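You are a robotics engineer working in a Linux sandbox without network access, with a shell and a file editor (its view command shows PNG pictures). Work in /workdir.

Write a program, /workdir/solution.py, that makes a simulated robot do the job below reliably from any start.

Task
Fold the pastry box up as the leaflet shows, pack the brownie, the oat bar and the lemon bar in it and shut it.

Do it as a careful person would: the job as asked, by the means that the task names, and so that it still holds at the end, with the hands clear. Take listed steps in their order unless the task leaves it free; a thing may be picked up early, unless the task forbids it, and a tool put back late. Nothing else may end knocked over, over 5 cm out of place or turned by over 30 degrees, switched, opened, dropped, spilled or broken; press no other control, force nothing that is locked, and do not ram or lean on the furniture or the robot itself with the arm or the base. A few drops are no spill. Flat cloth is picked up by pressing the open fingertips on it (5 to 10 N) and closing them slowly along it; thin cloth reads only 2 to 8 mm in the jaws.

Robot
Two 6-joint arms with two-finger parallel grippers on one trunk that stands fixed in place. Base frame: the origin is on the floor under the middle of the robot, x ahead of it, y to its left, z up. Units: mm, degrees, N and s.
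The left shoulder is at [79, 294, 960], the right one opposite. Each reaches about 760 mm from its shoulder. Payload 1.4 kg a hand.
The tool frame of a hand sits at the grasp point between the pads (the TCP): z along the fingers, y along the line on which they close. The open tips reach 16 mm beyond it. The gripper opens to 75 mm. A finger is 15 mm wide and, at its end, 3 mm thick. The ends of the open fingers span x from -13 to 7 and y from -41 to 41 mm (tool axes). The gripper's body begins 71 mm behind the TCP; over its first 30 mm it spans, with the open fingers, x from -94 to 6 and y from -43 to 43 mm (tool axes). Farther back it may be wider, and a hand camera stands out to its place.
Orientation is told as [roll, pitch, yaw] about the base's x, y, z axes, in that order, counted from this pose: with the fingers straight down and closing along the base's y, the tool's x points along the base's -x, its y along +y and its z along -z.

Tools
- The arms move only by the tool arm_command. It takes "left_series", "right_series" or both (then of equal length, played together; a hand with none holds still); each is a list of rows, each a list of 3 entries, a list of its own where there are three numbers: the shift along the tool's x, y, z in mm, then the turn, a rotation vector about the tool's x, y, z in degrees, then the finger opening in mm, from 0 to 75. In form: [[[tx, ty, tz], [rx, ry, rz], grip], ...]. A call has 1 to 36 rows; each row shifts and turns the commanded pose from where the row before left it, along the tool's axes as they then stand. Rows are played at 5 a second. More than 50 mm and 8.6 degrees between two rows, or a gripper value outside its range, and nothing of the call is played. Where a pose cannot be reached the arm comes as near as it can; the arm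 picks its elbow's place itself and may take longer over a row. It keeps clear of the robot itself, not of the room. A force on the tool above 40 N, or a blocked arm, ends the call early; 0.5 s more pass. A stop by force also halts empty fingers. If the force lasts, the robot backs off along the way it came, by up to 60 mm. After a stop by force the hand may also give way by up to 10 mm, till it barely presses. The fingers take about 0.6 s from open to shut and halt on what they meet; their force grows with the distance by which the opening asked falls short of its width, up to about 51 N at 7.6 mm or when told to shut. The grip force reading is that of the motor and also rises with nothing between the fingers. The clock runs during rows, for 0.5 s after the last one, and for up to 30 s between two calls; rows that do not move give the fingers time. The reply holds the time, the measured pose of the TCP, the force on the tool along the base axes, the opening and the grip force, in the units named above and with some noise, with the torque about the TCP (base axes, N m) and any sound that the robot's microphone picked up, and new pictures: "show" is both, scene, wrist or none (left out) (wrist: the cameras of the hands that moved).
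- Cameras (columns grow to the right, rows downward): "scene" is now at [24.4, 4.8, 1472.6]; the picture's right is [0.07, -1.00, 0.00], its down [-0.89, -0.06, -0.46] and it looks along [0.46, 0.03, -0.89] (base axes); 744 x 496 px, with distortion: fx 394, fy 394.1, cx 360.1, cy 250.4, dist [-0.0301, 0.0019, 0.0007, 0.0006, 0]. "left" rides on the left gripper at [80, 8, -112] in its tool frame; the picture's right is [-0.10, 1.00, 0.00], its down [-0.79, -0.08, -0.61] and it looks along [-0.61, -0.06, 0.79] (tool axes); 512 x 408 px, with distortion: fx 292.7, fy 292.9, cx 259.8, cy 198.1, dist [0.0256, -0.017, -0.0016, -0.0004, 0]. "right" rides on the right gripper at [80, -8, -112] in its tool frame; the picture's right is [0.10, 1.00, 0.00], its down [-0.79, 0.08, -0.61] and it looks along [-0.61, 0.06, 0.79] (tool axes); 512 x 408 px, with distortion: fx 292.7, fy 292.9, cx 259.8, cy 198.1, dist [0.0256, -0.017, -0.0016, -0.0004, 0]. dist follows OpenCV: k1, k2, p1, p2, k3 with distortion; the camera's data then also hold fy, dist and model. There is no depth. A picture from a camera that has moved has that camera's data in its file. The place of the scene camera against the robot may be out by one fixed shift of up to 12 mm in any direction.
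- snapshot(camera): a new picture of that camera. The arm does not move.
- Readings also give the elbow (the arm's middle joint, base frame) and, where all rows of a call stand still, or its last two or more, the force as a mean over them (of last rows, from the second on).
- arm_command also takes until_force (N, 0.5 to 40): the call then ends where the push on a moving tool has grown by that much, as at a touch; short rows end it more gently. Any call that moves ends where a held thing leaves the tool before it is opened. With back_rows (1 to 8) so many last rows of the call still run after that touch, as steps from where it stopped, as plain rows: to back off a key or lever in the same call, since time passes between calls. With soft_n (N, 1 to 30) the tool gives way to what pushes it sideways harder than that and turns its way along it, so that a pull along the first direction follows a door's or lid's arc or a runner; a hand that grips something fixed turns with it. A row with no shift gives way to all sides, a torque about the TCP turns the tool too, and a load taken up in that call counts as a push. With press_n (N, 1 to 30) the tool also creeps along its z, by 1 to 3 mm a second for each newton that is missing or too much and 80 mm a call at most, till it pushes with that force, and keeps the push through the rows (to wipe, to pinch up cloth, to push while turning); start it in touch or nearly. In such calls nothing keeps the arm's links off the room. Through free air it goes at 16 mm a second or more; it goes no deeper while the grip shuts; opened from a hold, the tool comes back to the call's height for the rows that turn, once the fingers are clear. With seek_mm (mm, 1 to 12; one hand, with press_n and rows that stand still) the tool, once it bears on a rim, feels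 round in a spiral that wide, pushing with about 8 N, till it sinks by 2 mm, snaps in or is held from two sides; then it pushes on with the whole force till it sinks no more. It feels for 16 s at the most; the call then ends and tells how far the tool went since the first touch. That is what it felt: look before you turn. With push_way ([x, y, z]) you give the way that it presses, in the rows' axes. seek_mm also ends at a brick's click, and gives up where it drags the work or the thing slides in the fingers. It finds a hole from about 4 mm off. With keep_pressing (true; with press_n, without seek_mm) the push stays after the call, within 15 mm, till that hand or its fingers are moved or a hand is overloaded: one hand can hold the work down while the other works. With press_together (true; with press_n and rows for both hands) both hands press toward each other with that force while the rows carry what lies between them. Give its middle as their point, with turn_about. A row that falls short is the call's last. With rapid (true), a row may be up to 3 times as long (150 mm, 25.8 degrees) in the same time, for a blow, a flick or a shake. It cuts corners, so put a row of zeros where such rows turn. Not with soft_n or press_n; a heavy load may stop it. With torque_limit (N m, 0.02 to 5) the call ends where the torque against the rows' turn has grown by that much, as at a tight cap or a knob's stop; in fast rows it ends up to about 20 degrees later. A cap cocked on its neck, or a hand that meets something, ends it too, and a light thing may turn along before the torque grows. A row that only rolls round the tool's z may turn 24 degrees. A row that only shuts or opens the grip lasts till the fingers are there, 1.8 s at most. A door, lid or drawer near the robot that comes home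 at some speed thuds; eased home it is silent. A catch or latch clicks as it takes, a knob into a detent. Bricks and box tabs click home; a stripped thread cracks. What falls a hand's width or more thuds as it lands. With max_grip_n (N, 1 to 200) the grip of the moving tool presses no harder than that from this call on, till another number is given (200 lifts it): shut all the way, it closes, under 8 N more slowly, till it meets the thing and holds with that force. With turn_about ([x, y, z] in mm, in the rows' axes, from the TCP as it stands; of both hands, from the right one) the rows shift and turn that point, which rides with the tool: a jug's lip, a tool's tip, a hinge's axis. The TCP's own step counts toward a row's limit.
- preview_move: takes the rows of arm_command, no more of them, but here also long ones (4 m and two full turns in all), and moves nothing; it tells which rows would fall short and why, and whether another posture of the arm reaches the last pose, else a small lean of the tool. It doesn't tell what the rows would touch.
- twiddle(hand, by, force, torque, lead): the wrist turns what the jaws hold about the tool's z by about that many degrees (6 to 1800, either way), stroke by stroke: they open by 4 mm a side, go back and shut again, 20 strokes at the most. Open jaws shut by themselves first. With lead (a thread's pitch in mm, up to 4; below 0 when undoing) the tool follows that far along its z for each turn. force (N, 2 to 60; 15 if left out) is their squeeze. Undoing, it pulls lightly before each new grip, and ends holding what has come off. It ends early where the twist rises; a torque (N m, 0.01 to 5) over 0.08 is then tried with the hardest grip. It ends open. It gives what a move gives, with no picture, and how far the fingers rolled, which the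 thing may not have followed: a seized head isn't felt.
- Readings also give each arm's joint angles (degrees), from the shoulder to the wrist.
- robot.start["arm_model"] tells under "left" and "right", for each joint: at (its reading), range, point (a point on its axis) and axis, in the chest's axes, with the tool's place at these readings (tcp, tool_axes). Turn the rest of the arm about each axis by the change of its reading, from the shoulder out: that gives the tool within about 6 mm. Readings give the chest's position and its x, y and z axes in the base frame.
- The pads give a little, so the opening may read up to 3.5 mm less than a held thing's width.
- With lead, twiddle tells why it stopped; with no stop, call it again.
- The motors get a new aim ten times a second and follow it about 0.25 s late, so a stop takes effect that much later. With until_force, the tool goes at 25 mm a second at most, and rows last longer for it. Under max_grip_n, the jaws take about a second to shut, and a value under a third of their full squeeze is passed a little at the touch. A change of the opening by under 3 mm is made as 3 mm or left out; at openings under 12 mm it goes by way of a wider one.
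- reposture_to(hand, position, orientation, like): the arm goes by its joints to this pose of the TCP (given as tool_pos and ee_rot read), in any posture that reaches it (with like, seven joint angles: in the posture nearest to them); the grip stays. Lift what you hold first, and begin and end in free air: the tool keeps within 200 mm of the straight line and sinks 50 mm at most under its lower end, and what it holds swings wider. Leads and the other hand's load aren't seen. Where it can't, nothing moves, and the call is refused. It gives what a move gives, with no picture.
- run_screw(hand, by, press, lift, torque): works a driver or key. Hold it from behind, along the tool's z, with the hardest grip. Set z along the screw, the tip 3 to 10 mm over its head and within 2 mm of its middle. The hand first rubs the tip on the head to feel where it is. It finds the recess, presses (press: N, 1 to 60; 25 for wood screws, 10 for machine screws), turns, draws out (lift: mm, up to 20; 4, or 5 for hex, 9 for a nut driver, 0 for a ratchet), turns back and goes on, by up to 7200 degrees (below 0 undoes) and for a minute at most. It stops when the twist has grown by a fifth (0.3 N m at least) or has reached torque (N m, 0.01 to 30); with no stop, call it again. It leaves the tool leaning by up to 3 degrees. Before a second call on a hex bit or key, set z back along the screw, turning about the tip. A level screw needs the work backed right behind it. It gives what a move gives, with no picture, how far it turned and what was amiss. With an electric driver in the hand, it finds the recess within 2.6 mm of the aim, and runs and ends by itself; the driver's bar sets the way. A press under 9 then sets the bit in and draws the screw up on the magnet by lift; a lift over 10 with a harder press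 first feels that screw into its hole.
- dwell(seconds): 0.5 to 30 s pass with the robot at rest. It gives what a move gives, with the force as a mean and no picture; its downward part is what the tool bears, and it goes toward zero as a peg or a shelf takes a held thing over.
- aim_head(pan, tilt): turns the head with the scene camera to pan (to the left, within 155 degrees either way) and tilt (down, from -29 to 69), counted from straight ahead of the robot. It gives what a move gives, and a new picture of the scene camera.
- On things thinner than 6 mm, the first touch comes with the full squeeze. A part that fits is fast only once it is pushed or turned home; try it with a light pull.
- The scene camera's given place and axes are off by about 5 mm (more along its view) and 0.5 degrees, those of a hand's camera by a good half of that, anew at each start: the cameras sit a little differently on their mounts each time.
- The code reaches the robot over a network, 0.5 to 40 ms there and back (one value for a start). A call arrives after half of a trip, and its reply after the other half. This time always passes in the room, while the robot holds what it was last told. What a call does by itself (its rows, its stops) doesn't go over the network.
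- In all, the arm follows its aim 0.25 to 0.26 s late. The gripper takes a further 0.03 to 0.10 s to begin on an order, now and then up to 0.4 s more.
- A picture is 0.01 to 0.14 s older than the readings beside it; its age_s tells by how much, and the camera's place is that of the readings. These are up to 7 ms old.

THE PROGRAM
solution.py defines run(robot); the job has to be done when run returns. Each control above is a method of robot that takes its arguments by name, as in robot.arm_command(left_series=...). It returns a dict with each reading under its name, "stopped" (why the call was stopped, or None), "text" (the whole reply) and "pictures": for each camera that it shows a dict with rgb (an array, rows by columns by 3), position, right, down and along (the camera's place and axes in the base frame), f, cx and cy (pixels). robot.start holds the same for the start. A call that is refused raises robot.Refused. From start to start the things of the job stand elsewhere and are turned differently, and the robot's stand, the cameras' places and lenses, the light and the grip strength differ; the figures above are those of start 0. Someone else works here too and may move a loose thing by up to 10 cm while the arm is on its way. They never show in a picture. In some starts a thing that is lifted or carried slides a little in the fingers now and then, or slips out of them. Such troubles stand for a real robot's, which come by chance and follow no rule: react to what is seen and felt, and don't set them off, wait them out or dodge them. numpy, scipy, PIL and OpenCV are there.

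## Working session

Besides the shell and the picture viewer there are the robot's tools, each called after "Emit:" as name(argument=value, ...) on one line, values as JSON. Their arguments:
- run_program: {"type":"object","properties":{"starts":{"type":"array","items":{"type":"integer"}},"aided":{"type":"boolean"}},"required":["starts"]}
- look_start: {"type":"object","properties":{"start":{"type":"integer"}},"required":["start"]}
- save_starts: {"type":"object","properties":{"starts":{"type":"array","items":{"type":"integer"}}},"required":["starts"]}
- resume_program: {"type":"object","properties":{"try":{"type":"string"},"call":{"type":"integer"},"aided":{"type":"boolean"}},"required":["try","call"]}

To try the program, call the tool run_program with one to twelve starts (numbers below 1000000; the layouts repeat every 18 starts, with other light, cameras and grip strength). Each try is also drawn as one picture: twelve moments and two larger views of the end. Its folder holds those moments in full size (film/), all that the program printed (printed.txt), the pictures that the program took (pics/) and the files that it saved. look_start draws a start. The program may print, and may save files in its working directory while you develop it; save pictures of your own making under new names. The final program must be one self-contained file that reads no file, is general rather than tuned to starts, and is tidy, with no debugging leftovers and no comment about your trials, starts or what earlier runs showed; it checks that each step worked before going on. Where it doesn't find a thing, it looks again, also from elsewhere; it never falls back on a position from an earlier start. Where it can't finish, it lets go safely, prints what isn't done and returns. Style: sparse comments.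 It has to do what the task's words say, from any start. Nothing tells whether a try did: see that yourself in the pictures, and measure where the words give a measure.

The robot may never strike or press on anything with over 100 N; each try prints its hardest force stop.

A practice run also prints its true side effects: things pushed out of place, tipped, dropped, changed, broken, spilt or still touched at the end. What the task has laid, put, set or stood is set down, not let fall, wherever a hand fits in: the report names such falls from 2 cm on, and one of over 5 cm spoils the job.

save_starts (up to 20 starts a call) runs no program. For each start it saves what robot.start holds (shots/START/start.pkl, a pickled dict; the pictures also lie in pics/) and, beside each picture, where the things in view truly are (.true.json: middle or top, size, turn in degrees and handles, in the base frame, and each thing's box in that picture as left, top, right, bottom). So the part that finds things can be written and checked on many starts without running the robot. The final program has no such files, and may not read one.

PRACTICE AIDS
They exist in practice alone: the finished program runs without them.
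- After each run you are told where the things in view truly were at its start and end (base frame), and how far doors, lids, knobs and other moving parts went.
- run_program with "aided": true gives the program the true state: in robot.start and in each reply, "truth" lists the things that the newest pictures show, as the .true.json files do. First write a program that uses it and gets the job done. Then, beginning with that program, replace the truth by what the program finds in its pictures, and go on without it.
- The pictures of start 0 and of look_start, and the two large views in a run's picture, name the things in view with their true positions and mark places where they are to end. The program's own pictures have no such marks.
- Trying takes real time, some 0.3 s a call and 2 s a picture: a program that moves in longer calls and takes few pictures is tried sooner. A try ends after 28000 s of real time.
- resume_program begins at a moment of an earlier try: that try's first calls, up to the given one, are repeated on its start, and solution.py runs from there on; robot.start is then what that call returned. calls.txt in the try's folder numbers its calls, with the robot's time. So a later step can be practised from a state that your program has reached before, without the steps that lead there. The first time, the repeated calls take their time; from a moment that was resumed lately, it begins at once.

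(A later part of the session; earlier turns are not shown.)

```bash
cd /workdir && ls runs | grep '^122' && ls runs/122_start1013 runs/122_start1013/film && cat runs/122_start1013/printed.txt | tail -50 && wc -l src/*.py
```

```text
122_start1008
122_start1009
122_start1010
122_start1011
122_start1012
122_start1013
122_start1014
122_start1015
122_start1016
122_start1017
122_start1018
122_start1021
runs/122_start1013:
calls.txt
film
film.png
pics
printed.txt
solution.py

runs/122_start1013/film:
00_0s.png
01_2269s.png
02_2644s.png
03_2855s.png
04_2953s.png
05_3035s.png
06_3117s.png
07_3198s.png
08_3272s.png
09_3332s.png
10_3395s.png
11_3408s.png
Traceback (most recent call last):
  File "solution.py", line 2991, in run
    job.work()
    ~~~~~~~~^^
  File "solution.py", line 2978, in work
    if not self.advance():
           ~~~~~~~~~~~~^^
  File "solution.py", line 2910, in advance
    steps = remaining(self.angles)
  File "solution.py", line 2885, in remaining
    add(Lock)
    ~~~^^^^^^
  File "solution.py", line 2866, in add
    steps.append(kind(angles, *name))
                 ~~~~^^^^^^^^^^^^^^^
  File "solution.py", line 2560, in __init__
    self.helper = Finger(angles, (0, -45, 45), (50, 70, 25, 125))
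                  ~~~~~~^^^^^^^^^^^^^^^^^^^^^^^^^^^^^^^^^^^^^^^^^
  File "solution.py", line 2029, in __init__
    self.cost = (norm(self.spots - self.spots[0])[:, None] / 40 + SLANTS[:, 0] / 15).ravel()
                                   ~~~~~~~~~~^^^
IndexError: index 0 is out of bounds for axis 0 with size 0
   179 src/a_math.py
   120 src/b_arm.py
   205 src/c_box.py
    86 src/d_view.py
   313 src/e_find.py
   398 src/f_rig.py
   355 src/g_survey.py
   313 src/h_cakes.py
   365 src/i_plan.py
   309 src/j_tray.py
   264 src/k_lid.py
    99 src/l_run.py
  3006 total
```

```bash
cd /workdir && cat src/l_run.py && cat src/k_lid.py
```

```text
# ---------------------------------------------------------------- the job

# How the front wall lies if its tabs have come out of their slots again.
SPRUNG = ({'front': 51, 'top': 38, 'inner': 70}, {'front': 20, 'top': 38, 'inner': 66})


class Job(Planner):
    placed = False

    def advance(self):
        """Does the next thing; tells whether there was any."""
        steps = remaining(self.angles)
        if not steps:
            return False
        if self.missing():
            self.seek_cakes()
        if any(self.park(name) for name in self.nearest_first() if self.far_off(name)):
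            return True
        least, self.placed = 1 if self.placed else 4, False
        step = next((s for s in (remaining(self.angles, shift)[0] for shift in range(4)) if self.can(s, least)), None)
        if step is None:
            self.place_for(steps)
            self.placed = True
        elif not isinstance(step, Close) or not self.cakes:
            self.perform(step)
        elif not any(self.pack(name) for name in self.nearest_first()):
            self.place_for(steps, list(self.cakes))
        return True

    def unload(self):
        """Puts a cake that is still in the hand back, or else down where it is."""
        side, name, grip = self.load
        self.wait(1)
        if self.holds_cake():
            with contextlib.suppress(Failed):
                return self.set_down(self.cakes[name])
        if self.holds_cake():
            height = origin(self.pose(side) @ inv(grip))[2] - TABLE
            with contextlib.suppress(Failed):
                self.go(side, up(-np.linspace(0, height, 20)) @ self.pose(side), until_force=8)
        self.load, self.cakes[name] = None, self.pose(side) @ inv(grip)
        self.lose(name)

    def let_go(self):
        """Sets down what the hands hold and draws them out, the working hand before its helper."""
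        if self.load:
            self.unload()
        for side, way in reversed(list(self.busy.items())):
            with contextlib.suppress(Failed):
                if way is None:
                    self.go(side, self.pose(side))
                else:
                    i = np.argmin(sum(apart(way, self.pose(side))))
                    self.go(side, join(line(self.hands[side].aim, way[i], 6, 3), way[i // 2:i + 1][::-1]))
            with contextlib.suppress(Failed):
                self.set_grip(side, max(self.opening(side) + 16, 36) if self.opening(side) > 0.8 else 0, 4, max_grip_n=200)
                self.withdraw(side, 55)
        self.busy = {}
        self.angles = {**self.angles, 'tilt': 0}

    def recover(self):
        self.let_go()
        step, fixed, guesses = self.doing, *((WALLS, SPRUNG) if locked(self.angles) else (('top',), ()))
        if step:
            loose = {name: 12 for name in step.touch if name not in fixed and (name == step.name or name not in EARS)}
            self.observe(loose, guesses=(*step.guesses, *guesses))
            step.review(self.angles)
        else:
            self.observe(guesses=guesses)
        self.doing = None

    def work(self):
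        self.survey()
        troubles, upset = 0, False
        for _ in range(110):
            try:
                if upset:
                    self.recover()
                upset = False
                if not self.advance():
                    return
                self.setbacks = 0
            except Failed as trouble:
                self.note('TROUBLE', trouble)
                troubles, self.setbacks, upset = troubles + 1, self.setbacks + 1, True
                if troubles > 20 or self.setbacks > 9:
                    raise
        raise Failed('it takes too many attempts')


def run(robot):
    job = Job(robot)
    try:
        job.work()
    except (Failed, robot.Refused) as trouble:
        with contextlib.suppress(robot.Refused):
            job.let_go()
        undone = [step.name for step in remaining(job.angles)] + [name for name in CAKES if name not in job.packed]
        print(f'Gave up, as {trouble}. Not folded or packed:', ', '.join(undone))
# ---------------------------------------------------------------- the lid

PUSHERS = combinations((0, 40, -40), (1, -1), (0, 12, -12, 24, -24, 36, -36, 48, -48))


def pusher(option, shape, lean, r, off=0):
    """Shut fingers against the lid's outside, r from its hinge, coming from behind."""
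    along, flip, skew = option
    return jaws(origin(unfold(shape)['lid'] @ move(along, r, -CARD / 2 - off)), -lean, 0, flip, skew)


class Raise(Step):
    """Tips the tray so that a finger gets under the lid, and stands the back wall and the lid up."""
    name, guesses = 'back wall', ({'back': 0, 'lid': 0}, {'back': 0, 'lid': 24})
    # Tilt, then the back wall and the lid as the finger would have them, and its lean.
    KEYS = np.array([(45, -22, -14, 66), (45, -8, -4, 66), (20, 22, 6, 66), (0, 52, 13, 63), (0, 90, 24, 55), (0, 28, 5, 60)])

    def __init__(self, angles):
        self.after, self.r = {**angles, 'back': 37, 'lid': max(angles.get('lid', 0), 8)}, 152 if angles.get('flap', 0) > 25 else 200
        self.tipped = {**angles, 'tilt': 45, 'back': angles.get('back', 0) - 9, 'lid': angles.get('lid', 0) - 5}
        tilt, back, lid, lean = np.insert(self.KEYS, 2, self.KEYS[1:3].mean(0), 0)[[0, 0, 2, 3, 4, 5, 6]].T
        poses = back_off(pusher(PUSHERS.T[..., None], {'tilt': tilt, 'back': back, 'lid': lid}, lean, self.r), (30, 0, 0, 0, 0, 0, 12))
        shape = {**angles, 'tilt': tilt, 'back': np.r_[[self.tipped['back']] * 2, back[2:6], 37],
                 'lid': np.r_[[self.tipped['lid']] * 2, lid[2:6], 8]}
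        self.helper = WallGrip(shape)
        self.sketch(PUSHERS, abs(PUSHERS[:, 0]) / 20 + abs(PUSHERS[:, 2]) / 6, poses, [0] * 7, shape, LID_PANELS)

    def do(self, job, side, *option):
        other = OTHER[side]
        grip = inv(job.box) @ job.hands[other].aim

        def pose(tilt, back, lid, lean):
            return job.box @ pusher(option, {'tilt': tilt, 'back': back, 'lid': lid}, lean, self.r)

        job.stand_aside(side, card=apply(job.box, self.swept))
        job.go(other, job.box @ tipped(np.linspace(0, 45, 18)) @ grip)
        job.angles = self.tipped
        job.approach(side, pose(*self.KEYS[0]), 0, check=False)
        keys = through(self.KEYS[:5], (5, 12, 10, 14))
        job.play({side: pose(*keys), other: job.box @ tipped(keys[0]) @ grip})
        job.angles = self.after
        job.wait(8)
        job.go(side, pose(*through(self.KEYS[[4, 3, 5]], 8)))
        job.withdraw(side, 12)
        return {'back': 6, 'lid': 4}

    def review(self, angles):
        if angles['back'] < 20 and angles['lid'] > 14:
            angles.update(dict.fromkeys(EARS[2:], 79))
        return angles['back'] >= 20


class Wing(Step):
    """Takes a wing of the raised lid by its faces, from the lid's end, and turns it in."""

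    def __init__(self, angles, name):
        self.name, self.before, self.start = name, dict(angles), angles.get(name, 0)
        self.after = {**angles, name: 88}
        self.helper = WallGrip({**angles, 'tilt': vec(0, 24, 12)})
        options = combinations((0, 12, 24), (0, 12, -12, 24), (160, 156))
        tilt, skew, top = options.T[..., None]
        turned = self.start + (top - self.start) * (0, 0, 0.5, 1)
        self.sketch(options, tilt / 6 + abs(skew) / 4 + (160 - top), back_off(self.pose(tilt, skew, turned), (55, 0, 0, 0)), (60, 60, 3, 3),
                    {**angles, name: turned, 'tilt': tilt, 'flap': angles.get('flap', 0) - vec(0, 0, 0, 35)}, [name, 'lid', 'flap'])

    def pose(self, tilt, skew, angle):
        s = outward(self.name)
        return unfold({**self.before, 'tilt': tilt, self.name: angle})[self.name] @ by_faces(144 * s, 32, 90 + 90 * s, s, skew)

    def do(self, job, side, tilt, skew, top):
        other = OTHER[side]
        angles = np.linspace(self.start, top, int((top - self.start) / 5) + 2)
        path = job.box @ self.pose(tilt, skew, angles)
        tipping = job.box @ tipped(np.linspace(0, tilt, 10)) @ inv(job.box) @ job.hands[other].aim
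        card = np.vstack([surface({**self.before, 'tilt': share * tilt}, 36) for share in (0, 0.33, 0.67, 1)])
        job.stand_aside(side, card=apply(job.box, card))
        job.go(other, tipping)
        job.angles['tilt'] = tilt
        job.approach(side, path[0], 60, 55, check=False)
        bend(job, side, path, self.name)
        job.angles[self.name] = max(kept(top) - 5, self.start)
        job.go(side, path[angles > kept(top) - 6][::-1])
        job.set_grip(side, 30)
        job.withdraw(side, 55)
        job.go(other, tipping[::-1])
        del job.angles['tilt']
        return {self.name: 6, 'back': 4}


class Flap(Step):
    """Takes the flap by its faces and bends it over, letting the lid down as far as the arm needs.

    It is left springy: its push against the front wall is what keeps the lid shut.
    """
    name, TOP = 'flap', 134

    def __init__(self, angles):
        self.before, self.start = dict(angles), angles.get('flap', 0)
        self.helper, self.after = WallGrip(self.before), {**angles, 'flap': kept(self.TOP), 'back': 4, 'lid': 3}
        options = combinations((0, 30, -30), (1, -1), (0, 12, -12, 24, -24), (0, 0.3, 0.6))
        along, flip, skew, share = options.T[..., None]
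        turned = vec(self.start, self.start, max(self.start, 60), self.TOP, kept(self.TOP))
        shape = self.folds(turned, share)
        self.sketch(options, abs(along) / 20 + abs(skew) / 4 + 4 * share, back_off(self.pose(along, flip, skew, shape), (60, 0, 0, 0, 50)),
                    (60, 60, 3, 3, 30), shape, ['flap'])

    def folds(self, angle, share):
        left = 1 - (1 - share) * np.minimum((angle - self.start) / 60, 1)
        return {**self.before, 'flap': angle, 'back': left * self.before['back'], 'lid': left * self.before['lid']}

    def pose(self, along, flip, skew, shape):
        return unfold(shape)['flap'] @ by_faces(along, 15, -90, flip, skew)

    def do(self, job, side, along, flip, skew, share):
        angles = np.linspace(self.start, self.TOP, 36)
        path = job.box @ self.pose(along, flip, skew, self.folds(angles, share))
        job.approach(side, path[0], 60, 60)
        bend(job, side, path, 'flap', -Z * np.maximum(angles[:, None] - 70, 0) / 30)
        job.go(side, path[angles > kept(self.TOP) - 3][::-1])
        job.angles = {**self.after, 'back': 5 + share * self.before['back']}
        job.set_grip(side, 30)
        job.withdraw(side, 50)
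        return {'back': 8, 'flap': 6}


class Tucker:
    """A helper that holds the front wall down with a fingertip, and then pushes the flap in behind it."""
    opening, touch = 0, ('flap', 'front', 'top', 'inner')
    options = combinations((0, 30, -30), (1, -1), (0, 15, -15, 30, -30))
    cost = abs(options[:, 0]) / 15 + abs(options[:, 2]) / 6

    def __init__(self, shape):
        self.shape, self.option = shape, None

    @staticmethod
    def on_wall(option):
        along, flip, skew = option
        return FRONT @ jaws(vec(along, 92.5, 57), -32, 0, flip, skew)

    @staticmethod
    def on_flap(option, lid, flap):
        along, flip, skew = option
        P = origin(unfold({'back': 90, 'lid': lid, 'flap': flap})['flap'] @ move(-along, np.interp(lid, (70, 78), (35, 28)), -CARD))
        return FRONT @ jaws(apply(FRONT, P), -45, 0, flip, skew)

    def round_to_flap(self, option, flap):
        return move(0, vec(-32, -12, 0, 0), vec(-8, 0, 0, 0)) @ self.on_flap(option, 55, flap - 29)

    def poses(self, side, boxes):
        option = self.options.T[..., None]
        return boxes[:, None, None] @ join(back_off(self.on_wall(option), (25, 0, 0)), self.round_to_flap(option, self.shape['flap'])[:, ::3],
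                                           back_off(self.on_flap(option, vec(65, 78, 78), vec(self.shape['flap'], 105, 105)), (0, 0, 50)))

    def take(self, job, side, option):
        self.option = self.options[option]
        T = job.box @ self.on_wall(self.option)
        job.approach(side, T, 0, 25)
        job.go(side, T, force=ramp(-6 * Z, 4, 1))


class Close(Step):
    """Pushes the lid over from behind while the helper tucks the flap in, and presses it down."""
    name, bearing, pressed = 'lid', vec(0, -30, 0), False
    guesses = [{'back': back, 'lid': lid} for back, lid in ((88, 90), (86, 68), (82, 32), (42, 45), (40, 20))]

    def __init__(self, angles):
        back, lid = angles['back'], angles['lid']
        self.after = {**angles, 'back': 90, 'lid': 90, 'flap': 85}
        # The back wall, the lid, and the finger's lean, distance from the hinge and distance off the lid.
        self.keys = np.array([(back, lid, 66, 150, 18), (max(back, 60), max(lid, 15), 66, 150, 0), (90, max(lid, 30), 55, 140, 0),
                              (90, 55, 48, 130, 0), (90, 65, 45, 130, 0), (90, 78, 45, 130, 0), (90, 90, 35, 130, 0)])
        keys = self.keys[[0, 0, 2, 3, 3, 4, 5, 6]].T
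        shape = {**angles, 'back': keys[0], 'lid': keys[1]}
        self.helper = Tucker(shape)
        poses = back_off(self.pose(PUSHERS.T[..., None], *keys), [38] + [0] * 7)
        self.sketch(PUSHERS, abs(PUSHERS[:, 0]) / 15 + abs(PUSHERS[:, 2]) / 6, poses, [0] * 8, shape, LID_PANELS)

    def pose(self, option, back, lid, lean, r, off=0):
        return pusher(option, {'back': back, 'lid': lid}, lean, r, off)

    def do(self, job, side, *option):
        other, tucker = OTHER[side], self.helper

        def pose(*keys):
            return job.box @ self.pose(option, *keys)

        def tucking(lid, flap):
            return job.box @ tucker.on_flap(tucker.option, lid, flap)

        job.approach(side, pose(*self.keys[0]), 0, 38, check=False)
        job.go(side, pose(*through(self.keys[:4], 10)))
        if not job.has_come_to({'back': 90, 'lid': 55}, {'lid': 3, 'flap': 3}):
            raise Failed('the lid is jammed')
        wall, flap = tucker.on_wall(tucker.option), job.angles['flap']
        job.go(other, job.box @ join(move(0, vec(0, 0, -15), vec(0, 3, 8)) @ wall, tucker.round_to_flap(tucker.option, flap)))
        lid, flap = through([(55, flap - 29), (64, flap - 19), (65, flap), (68, 105), (78, 105)], (6, 5, 10, 10))
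        job.play({side: pose(90, lid, np.interp(lid, (55, 64), (48, 45)), 130), other: tucking(lid, flap)})
        job.go(other, back_off(tucking(78, 105), (4, 8)))
        job.withdraw(other, 45)
        for keys in np.array_split(through(self.keys[5:], 14), 3, axis=1):
            job.go(side, pose(*keys))
            lag = (origin(job.pose(side)) - origin(job.hands[side].aim))[2]
            job.note('closing', keys[1, -1], lag)
            if lag > 6:
                break
        else:
            job.go(side, pose(*self.keys[-1]), force=ramp(-10 * Z, 4))
            job.wait(3)
            job.angles, self.pressed = self.after, True
        job.go(side, up(np.arange(0, 60, 3)) @ job.hands[side].true(read_pose(job.reading, side)))
        job.withdraw(side, 20)
        job.wait(5)
        return {'lid': 6, 'back': 4} if self.pressed else {'lid': 12, 'back': 6, 'flap': 6}

    def review(self, angles):
        if self.pressed and min(angles['back'], angles['lid']) > 80:
            angles.update(back=90, lid=90)
        return shut(angles)


def remaining(angles, shift=0):
    """The leaflet's steps that are still to be done; shift changes the order among like ones."""
    steps = []

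    def due(name, least):
        return angles.get(name, 0) < least

    def add(kind, *name):
        nonlocal angles
        if kind in (Wing, Flap, Close) and angles.get('back', 0) + min(angles.get('lid', 0), 0) < 22:
            add(Raise)
        if kind is not Seat and angles.get('grips', 0) >= (1 if kind is Close else 3):
            add(Seat)
        steps.append(kind(angles, *name))
        angles = steps[-1].after

    def rolled(names):
        return names[shift % len(names):] + names[:shift % len(names)]

    if not locked(angles):
        for name in rolled(SIDES):
            if due(name, 27):
                add(Pinch, name)
            if due(name, 72):
                add(Fold, name)
        if due('inner', 31) and due('front', 20):
            add(Pinch, 'inner')
        for name in rolled(EARS):
            if due(name, 80):
                add(Ear, name)
        if due('front', 20):
            add(Lift)
        add(Lock)
    for name in rolled(EARS[2:]):
        if due(name, 80):
            add(Ear, name)
    if due('flap', 45):
        for name in rolled(WINGS):
            if due(name, 70):
                add(Wing, name)
        add(Flap)
    if not shut(angles):
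        add(Close)
    return steps
```

View /workdir/runs/122_start1013/film.png

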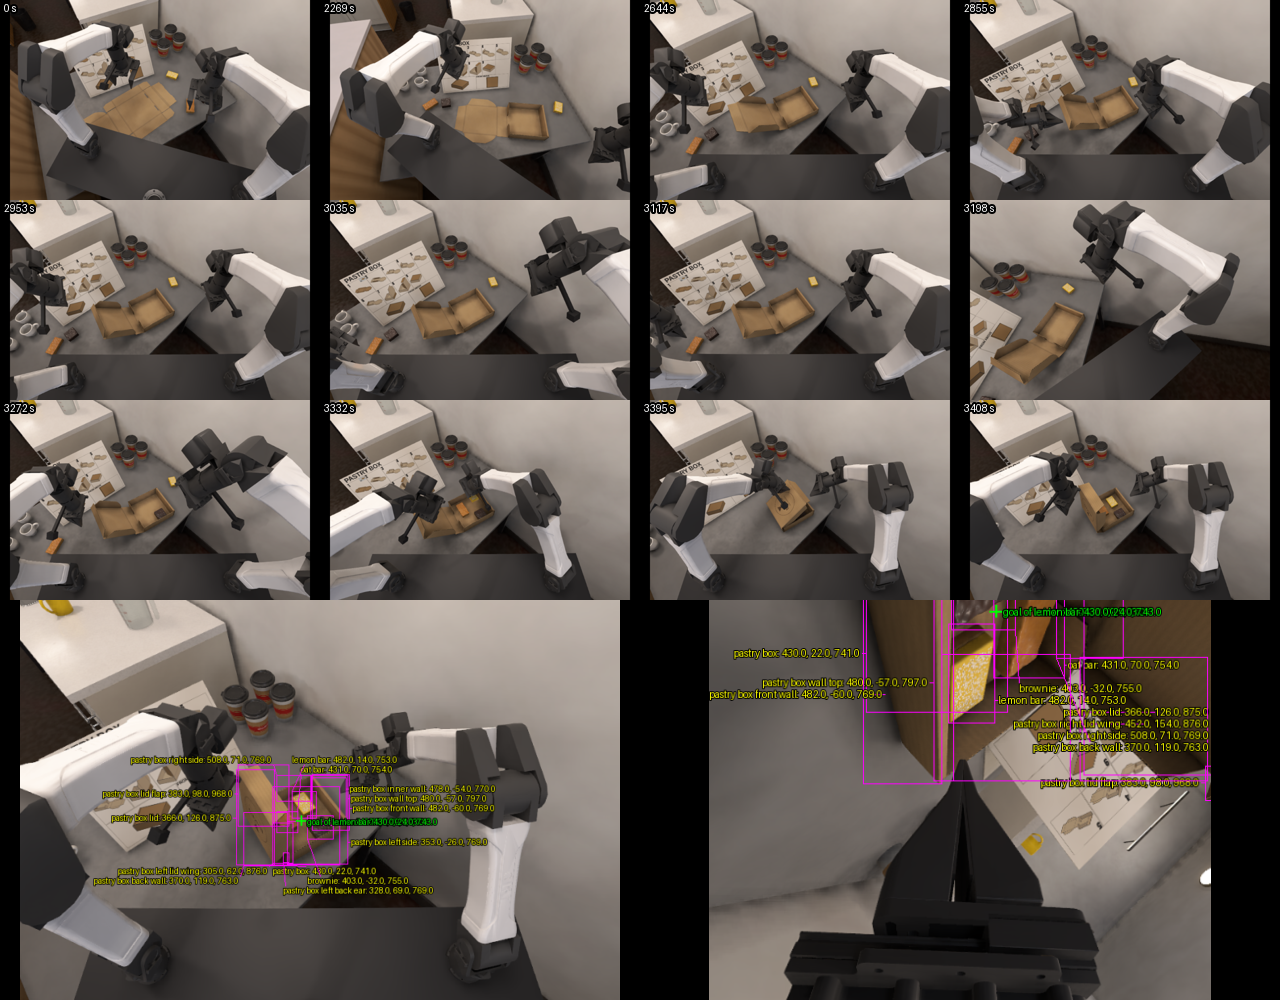

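View /workdir/runs/122_start1015/film.png

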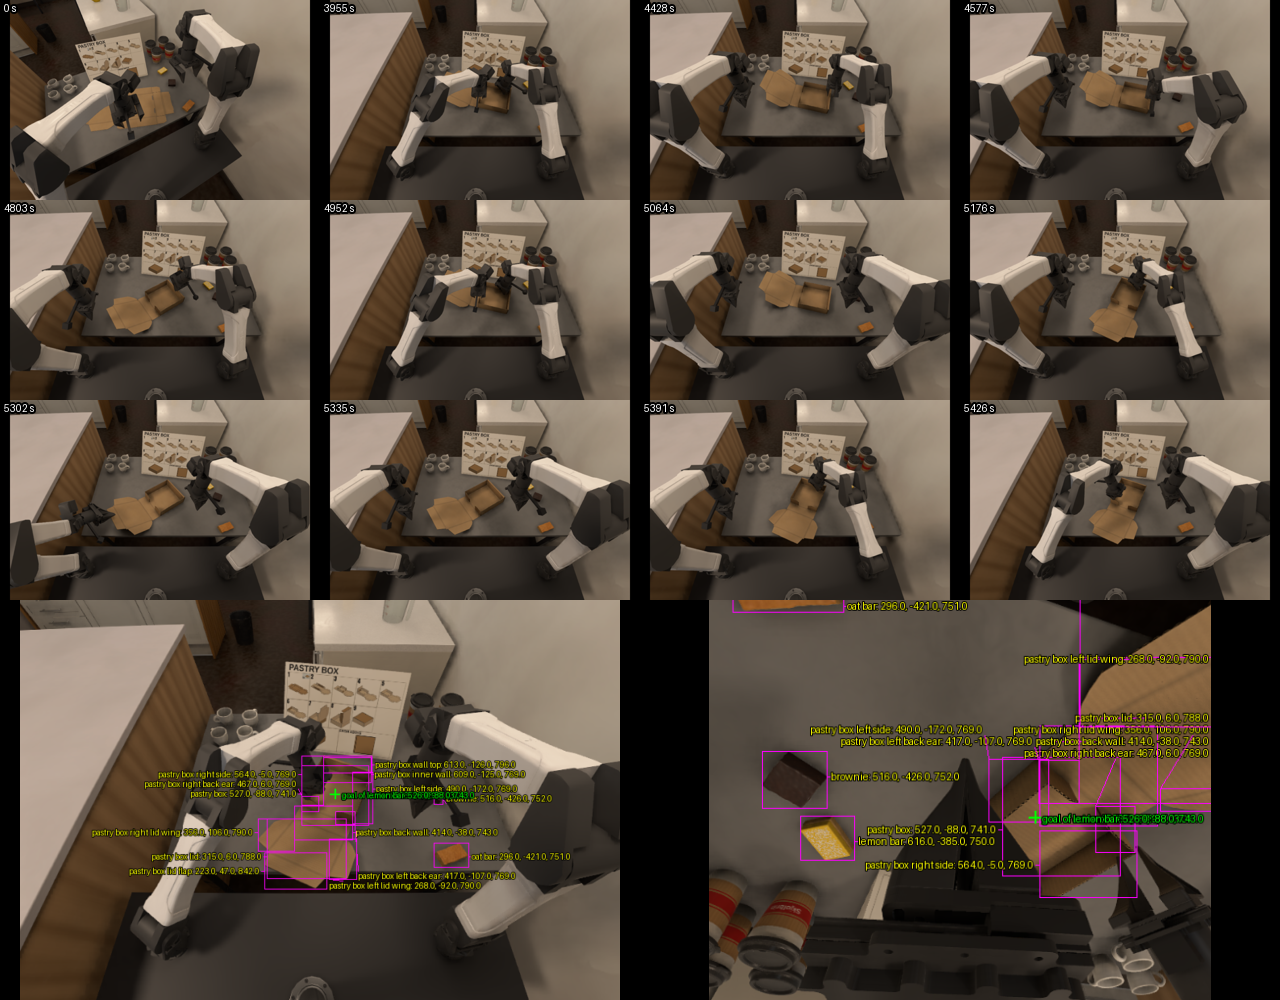

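```bash
cd /workdir && cat devsol.py && cat dev.py && cat t4.py && head -c 1500 runs/122_start1013/calls.txt && ls runs/122_start1013/pics | wc -l
```

```text
import sys; sys.path.insert(0,'/workdir')
from dev import *
def run(robot): go(robot,None,9)
# development wrapper: call counter, truth, checkpoints
import sys,pickle,os,time
sys.path.insert(0,'/workdir')
import core
from core import *
np.set_printoptions(precision=1,suppress=True,linewidth=200)
class Counted:
    def __init__(s,robot,n=0): s.r=robot; s.n=n; s.start=robot.start; s.Refused=robot.Refused; s.truth={}; s.fresh=[]; s.job=None; s.log=open('log.pkl','wb'); s.take(robot.start)
    def take(s,r):
        for t in r.get('truth') or []:
            if t['name']!='lid': s.truth[t['name'].replace('pastry box ','')]=t
        if r.get('truth'): s.fresh=[t['name'].replace('pastry box ','') for t in r['truth'] if t['name']!='lid']
    def __getattr__(s,k):
        f=getattr(s.r,k)
        def g(**a):
            s.n+=1
            try: r=f(**a)
            except s.Refused as e: print('  [%d] REFUSED'%s.n,k,e); s.n-=1; raise
            s.take(r)
            J=s.job; pickle.dump((s.n,k,a,{x:v for x,v in r.items() if x not in ('pictures','text','truth')},J and {x:h.command for x,h in J.hands.items()}),s.log); s.log.flush()
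            for k2 in r:
                if not k2.startswith(('left','right','chest','head pan','time','text','pictures','truth','stop','taken')) or (k2=='stopped' and r[k2]): print('  [%d]'%s.n,k2,str(r[k2]).replace('the commanded pose is now the measured one','').replace('stopped in ','')[:110])
            for l in r['text'].split('\n'):
                if l.split(':')[0] not in r and 'joints allow' not in l and l.strip(): print('  [%d] TEXT'%s.n,l[:200])
            return r
        return g
def fmt(w):
    if isinstance(w,np.ndarray) and w.shape==(4,4): return '(%.1f %.1f %.0f y%.1f)'%(*origin(w)-(0,0,740),yaw_of(w))
    if isinstance(w,dict): return '{'+' '.join(f'{k}={fmt(v)}' for k,v in w.items())+'}'
    return '%.1f'%w if isinstance(w,(float,np.floating)) else str(w)
SHORT={'front':'front wall','top':'wall top','inner':'inner wall','back':'back wall','lid':'lid','flap':'lid flap'}
for a,b in (('near','left'),('far','right')): SHORT.update({a+' side':b+' side',a+' front ear':b+' front ear',a+' back ear':b+' back ear',a+' wing':b+' lid wing'})
def tangles(r,fresh=False): return {k:r.truth[v]['now'] for k,v in SHORT.items() if v in r.truth and 'now' in r.truth[v] and (not fresh or v in r.fresh)}
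def tbox(r):
    t=r.truth.get('pastry box'); return None if t is None else on_table(*t['centre'][:2],t['yaw'])
def pack_view(v):
    d={k:x for k,x in v.__dict__.items() if k not in ('rgb','colour','red','warm','tint')}; d['png']=cv2.imencode('.png',v.rgb)[1]; return d
def unpack_view(d):
    v=View(dict(rgb=cv2.imdecode(d['png'],1),right=X,down=Y,along=Z,position=(0,0,0),f=1,cx=0,cy=0)); v.__dict__.update(d); return v
def note(s,*w):
    r=s.robot
    if w[0]=='observe':
        _,box,ang,agree,expected,views=w; tb=tbox(r); ta=tangles(r)
        pickle.dump(dict(views=[pack_view(v) for v in views],before=s.box,angles=dict(s.angles),box=box,found=ang,tbox=tb,tangles=ta,fresh=tangles(r,True)),open('obs_%04d.pkl'%r.n,'wb'))
        w=('observe',box,'%d/%d'%(agree,expected),*['%s %.0f>%.0f (%.0f)'%(k,s.angles.get(k,0),v,ta.get(k,np.nan)) for k,v in ang.items()])
        if tb is not None: w+=('err',np.r_[origin(box)[:2]-origin(tb)[:2],wrap(yaw_of(box)-yaw_of(tb))])
    if w[0]=='close':
        pickle.dump(dict(view=pack_view(w[-1]),name=w[1],near=s.cakes[w[1]],found=w[2],truth=r.truth.get(w[1])),open('close_%04d.pkl'%r.n,'wb')); w=w[:-1]
    if w[0]=='aim':
        pickle.dump(dict(view=pack_view(w[-1]),box=s.box,angles=dict(s.angles)),open('aim_%04d.pkl'%r.n,'wb'))
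        if norm(w[1])<2.5: return
        w=('aim',w[1][:2],w[2],w[3][0][:2],w[3][1])
    if w[0]=='still': pickle.dump(dict(view=pack_view(w[-1]),name=w[1],near=s.cakes[w[1]]),open('still_%04d.pkl'%r.n,'wb')); w=w[:-1]
    if w[0] in ('close','cake') and w[1] in r.truth: t=r.truth[w[1]]; w+=('true',np.array(t['centre'][:2]),t['yaw'])
    if w[0]=='sure' and w[1]<1.5 and w[3]>0.8*w[4]: return
    if w[0]=='calibrated': w=w[:-1]
    print('[%d]'%r.n,*map(fmt,w),flush=True)
core.Surveyor.note=note
def save(name,J):
    r,rd=J.robot,J.reading; J.robot=None; J.reading={k:v for k,v in rd.items() if k!='pictures'}
    pickle.dump((r.n,J.__dict__,r.truth),open(name+'.pkl','wb')); J.robot,J.reading=r,rd; print('CHECKPOINT',name,'call',r.n)
def load(path,robot,cls=None):
    n,d,truth=pickle.load(open(f'/workdir/runs/{path}.pkl','rb')); cls=cls or getattr(core,'Job',Surveyor); J=cls.__new__(cls); J.__dict__.update(d); J.__dict__.setdefault('glimpses',{}); J.robot=Counted(robot,n); J.robot.truth={**truth,**J.robot.truth}; J.robot.job=J; return J
def quiet(J): J.robot.aim_head(pan=150,tilt=-25)
def begin(robot,cls=None):
    J=(cls or getattr(core,'Job',Planner))(Counted(robot)); J.robot.job=J; return J
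def calls(path):
    f=open('/workdir/runs/'+path+'/log.pkl','rb'); out=[]
    while True:
        try: out.append(pickle.load(f))
        except EOFError: return out
_settle=Rig.settle
def settle(s,side):
    c=s.hands[side].command; d,a=apart(c,read_pose(s.reading,side))
    if d>6 or a>2:
        q=joints_for(side,c); S=arm_spheres(side,q,s.opening(side)); g=CHEST.distance(S[:-3])-RADII[:-3]
        print('  [%d] HELD'%s.robot.n,side,'%.1f %.1f'%(d,a),'q',q,'dq',np.delete(s.reading[side+'_joint angles'],2)-q,'tip',apply(c,TIP),'chest',g.argmin(),g.min().round(),'F',s.reading[side+'_ft_force'])
    _settle(s,side)
Rig.settle=settle
_adv=core.Job.advance
def advance(s):
    if hasattr(s.robot,'truth'):
        r,rd=s.robot,s.reading; s.robot=None; s.reading={k:v for k,v in rd.items() if k!='pictures'}; d=dict(s.__dict__); d['last_view']=pack_view(s.last_view)
        d['hands']={k:copy.copy(h) for k,h in s.hands.items()}
        for h in d['hands'].values(): h.tips=[]
        pickle.dump((r.n,d,r.truth),open('ck%04d.pkl'%r.n,'wb')); s.robot,s.reading=r,rd
        ta=tangles(r); bad={k:'%.0f/%.0f'%(s.angles.get(k,0),v) for k,v in ta.items() if abs(s.angles.get(k,0)-v)>9}
        if bad: print('  off:',bad)
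    return _adv(s)
core.Job.advance=advance
def resume(path,robot):
    J=load(path,robot)
    if isinstance(J.last_view,dict): J.last_view=unpack_view(J.last_view)
    return J
def go(robot,path=None,stop=4):
    J=resume(path,robot) if path else begin(robot)
    if path: J.survey=lambda:None
    count=[0]
    def note2(*w):
        note(J,*w)
        if w[0]=='TROUBLE':
            count[0]+=1
            if count[0]>=stop: raise SystemError('enough')
    core.Surveyor.note=lambda s,*w:note2(*w)
    if path:
        del J.survey; core.Surveyor.survey=lambda s:None
    try: J.work(); print('ALL DONE')
    except (Failed,SystemError) as e: print('GAVE UP',e)
    except Exception:
        import traceback; print('CRASH',traceback.format_exc()[-900:])
    print('final',{k:round(v) for k,v in tangles(J.robot).items()}); quiet(J)

def spy(J,*names):
    J.robot.snapshot(camera='scene'); t=tangles(J.robot,True); return ' '.join('%s=%.1f'%(k,t.get(k,np.nan)) for k in names)
def trace(J,side,*names):
    """prints the truth after every move"""
    play=Rig.play
    def p(s,*a,**k):
        try: play(s,*a,**k)
        finally:
            T=inv(s.box)@s.pose(side); print('   [%d]'%s.robot.n,spy(s,*names),'tip',apply(T,TIP),'o %.1f g %.1f'%(s.opening(side),s.squeeze(side)),np.round(s.reading[side+'_ft_force']))
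    Rig.play=p
def one(robot,path):
    J=resume(path,robot); return J
def to_file(): sys.stdout=open('full.txt','w',buffering=1)
_go=go
def go(*a): to_file(); _go(*a)
def until(test):
    """makes the job end when test(job) holds at the start of an advance"""
    adv=core.Job.advance
    def a(s):
        if test(s): raise SystemError('stop here')
        return adv(s)
    core.Job.advance=a
import dev,pickle,core,time
from core import *
from dev import fmt
def off(path):
    n,d,truth=pickle.load(open(f'/workdir/runs/{path}.pkl','rb')); J=Job.__new__(Job); J.__dict__.update(d); J.__dict__.setdefault('glimpses',{})
    Job.note=lambda s,*w:print(*map(fmt,w)); return J
if __name__=='__main__':
    J=off('111_start322/ck0844'); print(fmt(J.box),fmt(J.angles),J.cakes.keys())
    steps=remaining(J.angles); print([s.name for s in steps]); print(J.rate(steps[-1],J.box[None],3))
    t=time.time(); print(fmt(J.best_place(steps,()))); print(time.time()-t)
    rng=np.random.default_rng(0); boxes=on_table(*rng.uniform((230,-200,-25),(560,260,85),(600,3)).T)
    m=J.rate(steps[-1],boxes,1)[0]; print((m>1).mean(),(m>4).mean(),(m>8).mean(),(m>15).mean())
1 1.6 s arm_command
2 3.9 s arm_command
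3 5.5 s arm_command
4 8.0 s arm_command
5 9.3 s aim_head
6 10.8 s aim_head
7 21.8 s arm_command
8 21.8 s snapshot
9 34.7 s arm_command
10 34.8 s snapshot
11 39.4 s arm_command
12 39.4 s snapshot
13 41.5 s arm_command
14 44.9 s arm_command
15 44.9 s snapshot
16 47.8 s arm_command
17 47.9 s snapshot
18 49.7 s arm_command
19 52.7 s arm_command
20 52.7 s snapshot
21 58.9 s arm_command
22 59.0 s snapshot
23 61.1 s arm_command
24 67.5 s arm_command
25 67.5 s snapshot
26 72.2 s arm_command
27 72.2 s snapshot
28 74.2 s arm_command
29 77.5 s arm_command
30 77.6 s snapshot
31 83.9 s arm_command
32 87.7 s arm_command
33 87.7 s snapshot
34 92.5 s arm_command
35 92.5 s snapshot
36 94.6 s arm_command
37 98.2 s arm_command
38 98.2 s snapshot
39 101.3 s arm_command
40 101.3 s snapshot
41 103.4 s arm_command
42 107.4 s arm_command
43 107.4 s snapshot
44 110.5 s arm_command
45 110.5 s snapshot
46 112.4 s arm_command
47 114.2 s arm_command
48 114.2 s snapshot
49 116.9 s arm_command
50 116.9 s snapshot
51 118.8 s arm_command
52 122.4 s arm_command
53 122.4 s snapshot
54 129.2 s arm_command
55 129.2 s snapshot
56 132.1 s arm_command
57 132.2 s snapshot
58 134.0 s arm_command
59 137.0 s arm_command
60 137.0 s snapshot
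61 139.7 s arm_command
62 139.7 s snapshot
63 141.6 s arm_command
64 143.8 s arm_command
65 143.8 s snapshot
66 146.8 s arm_command
67 146.9 s snapshot
68 149.0 s arm_command
69 153.6 s arm_command
70 153.6 s snapshot
71 157.3 s arm_command
72 730
```

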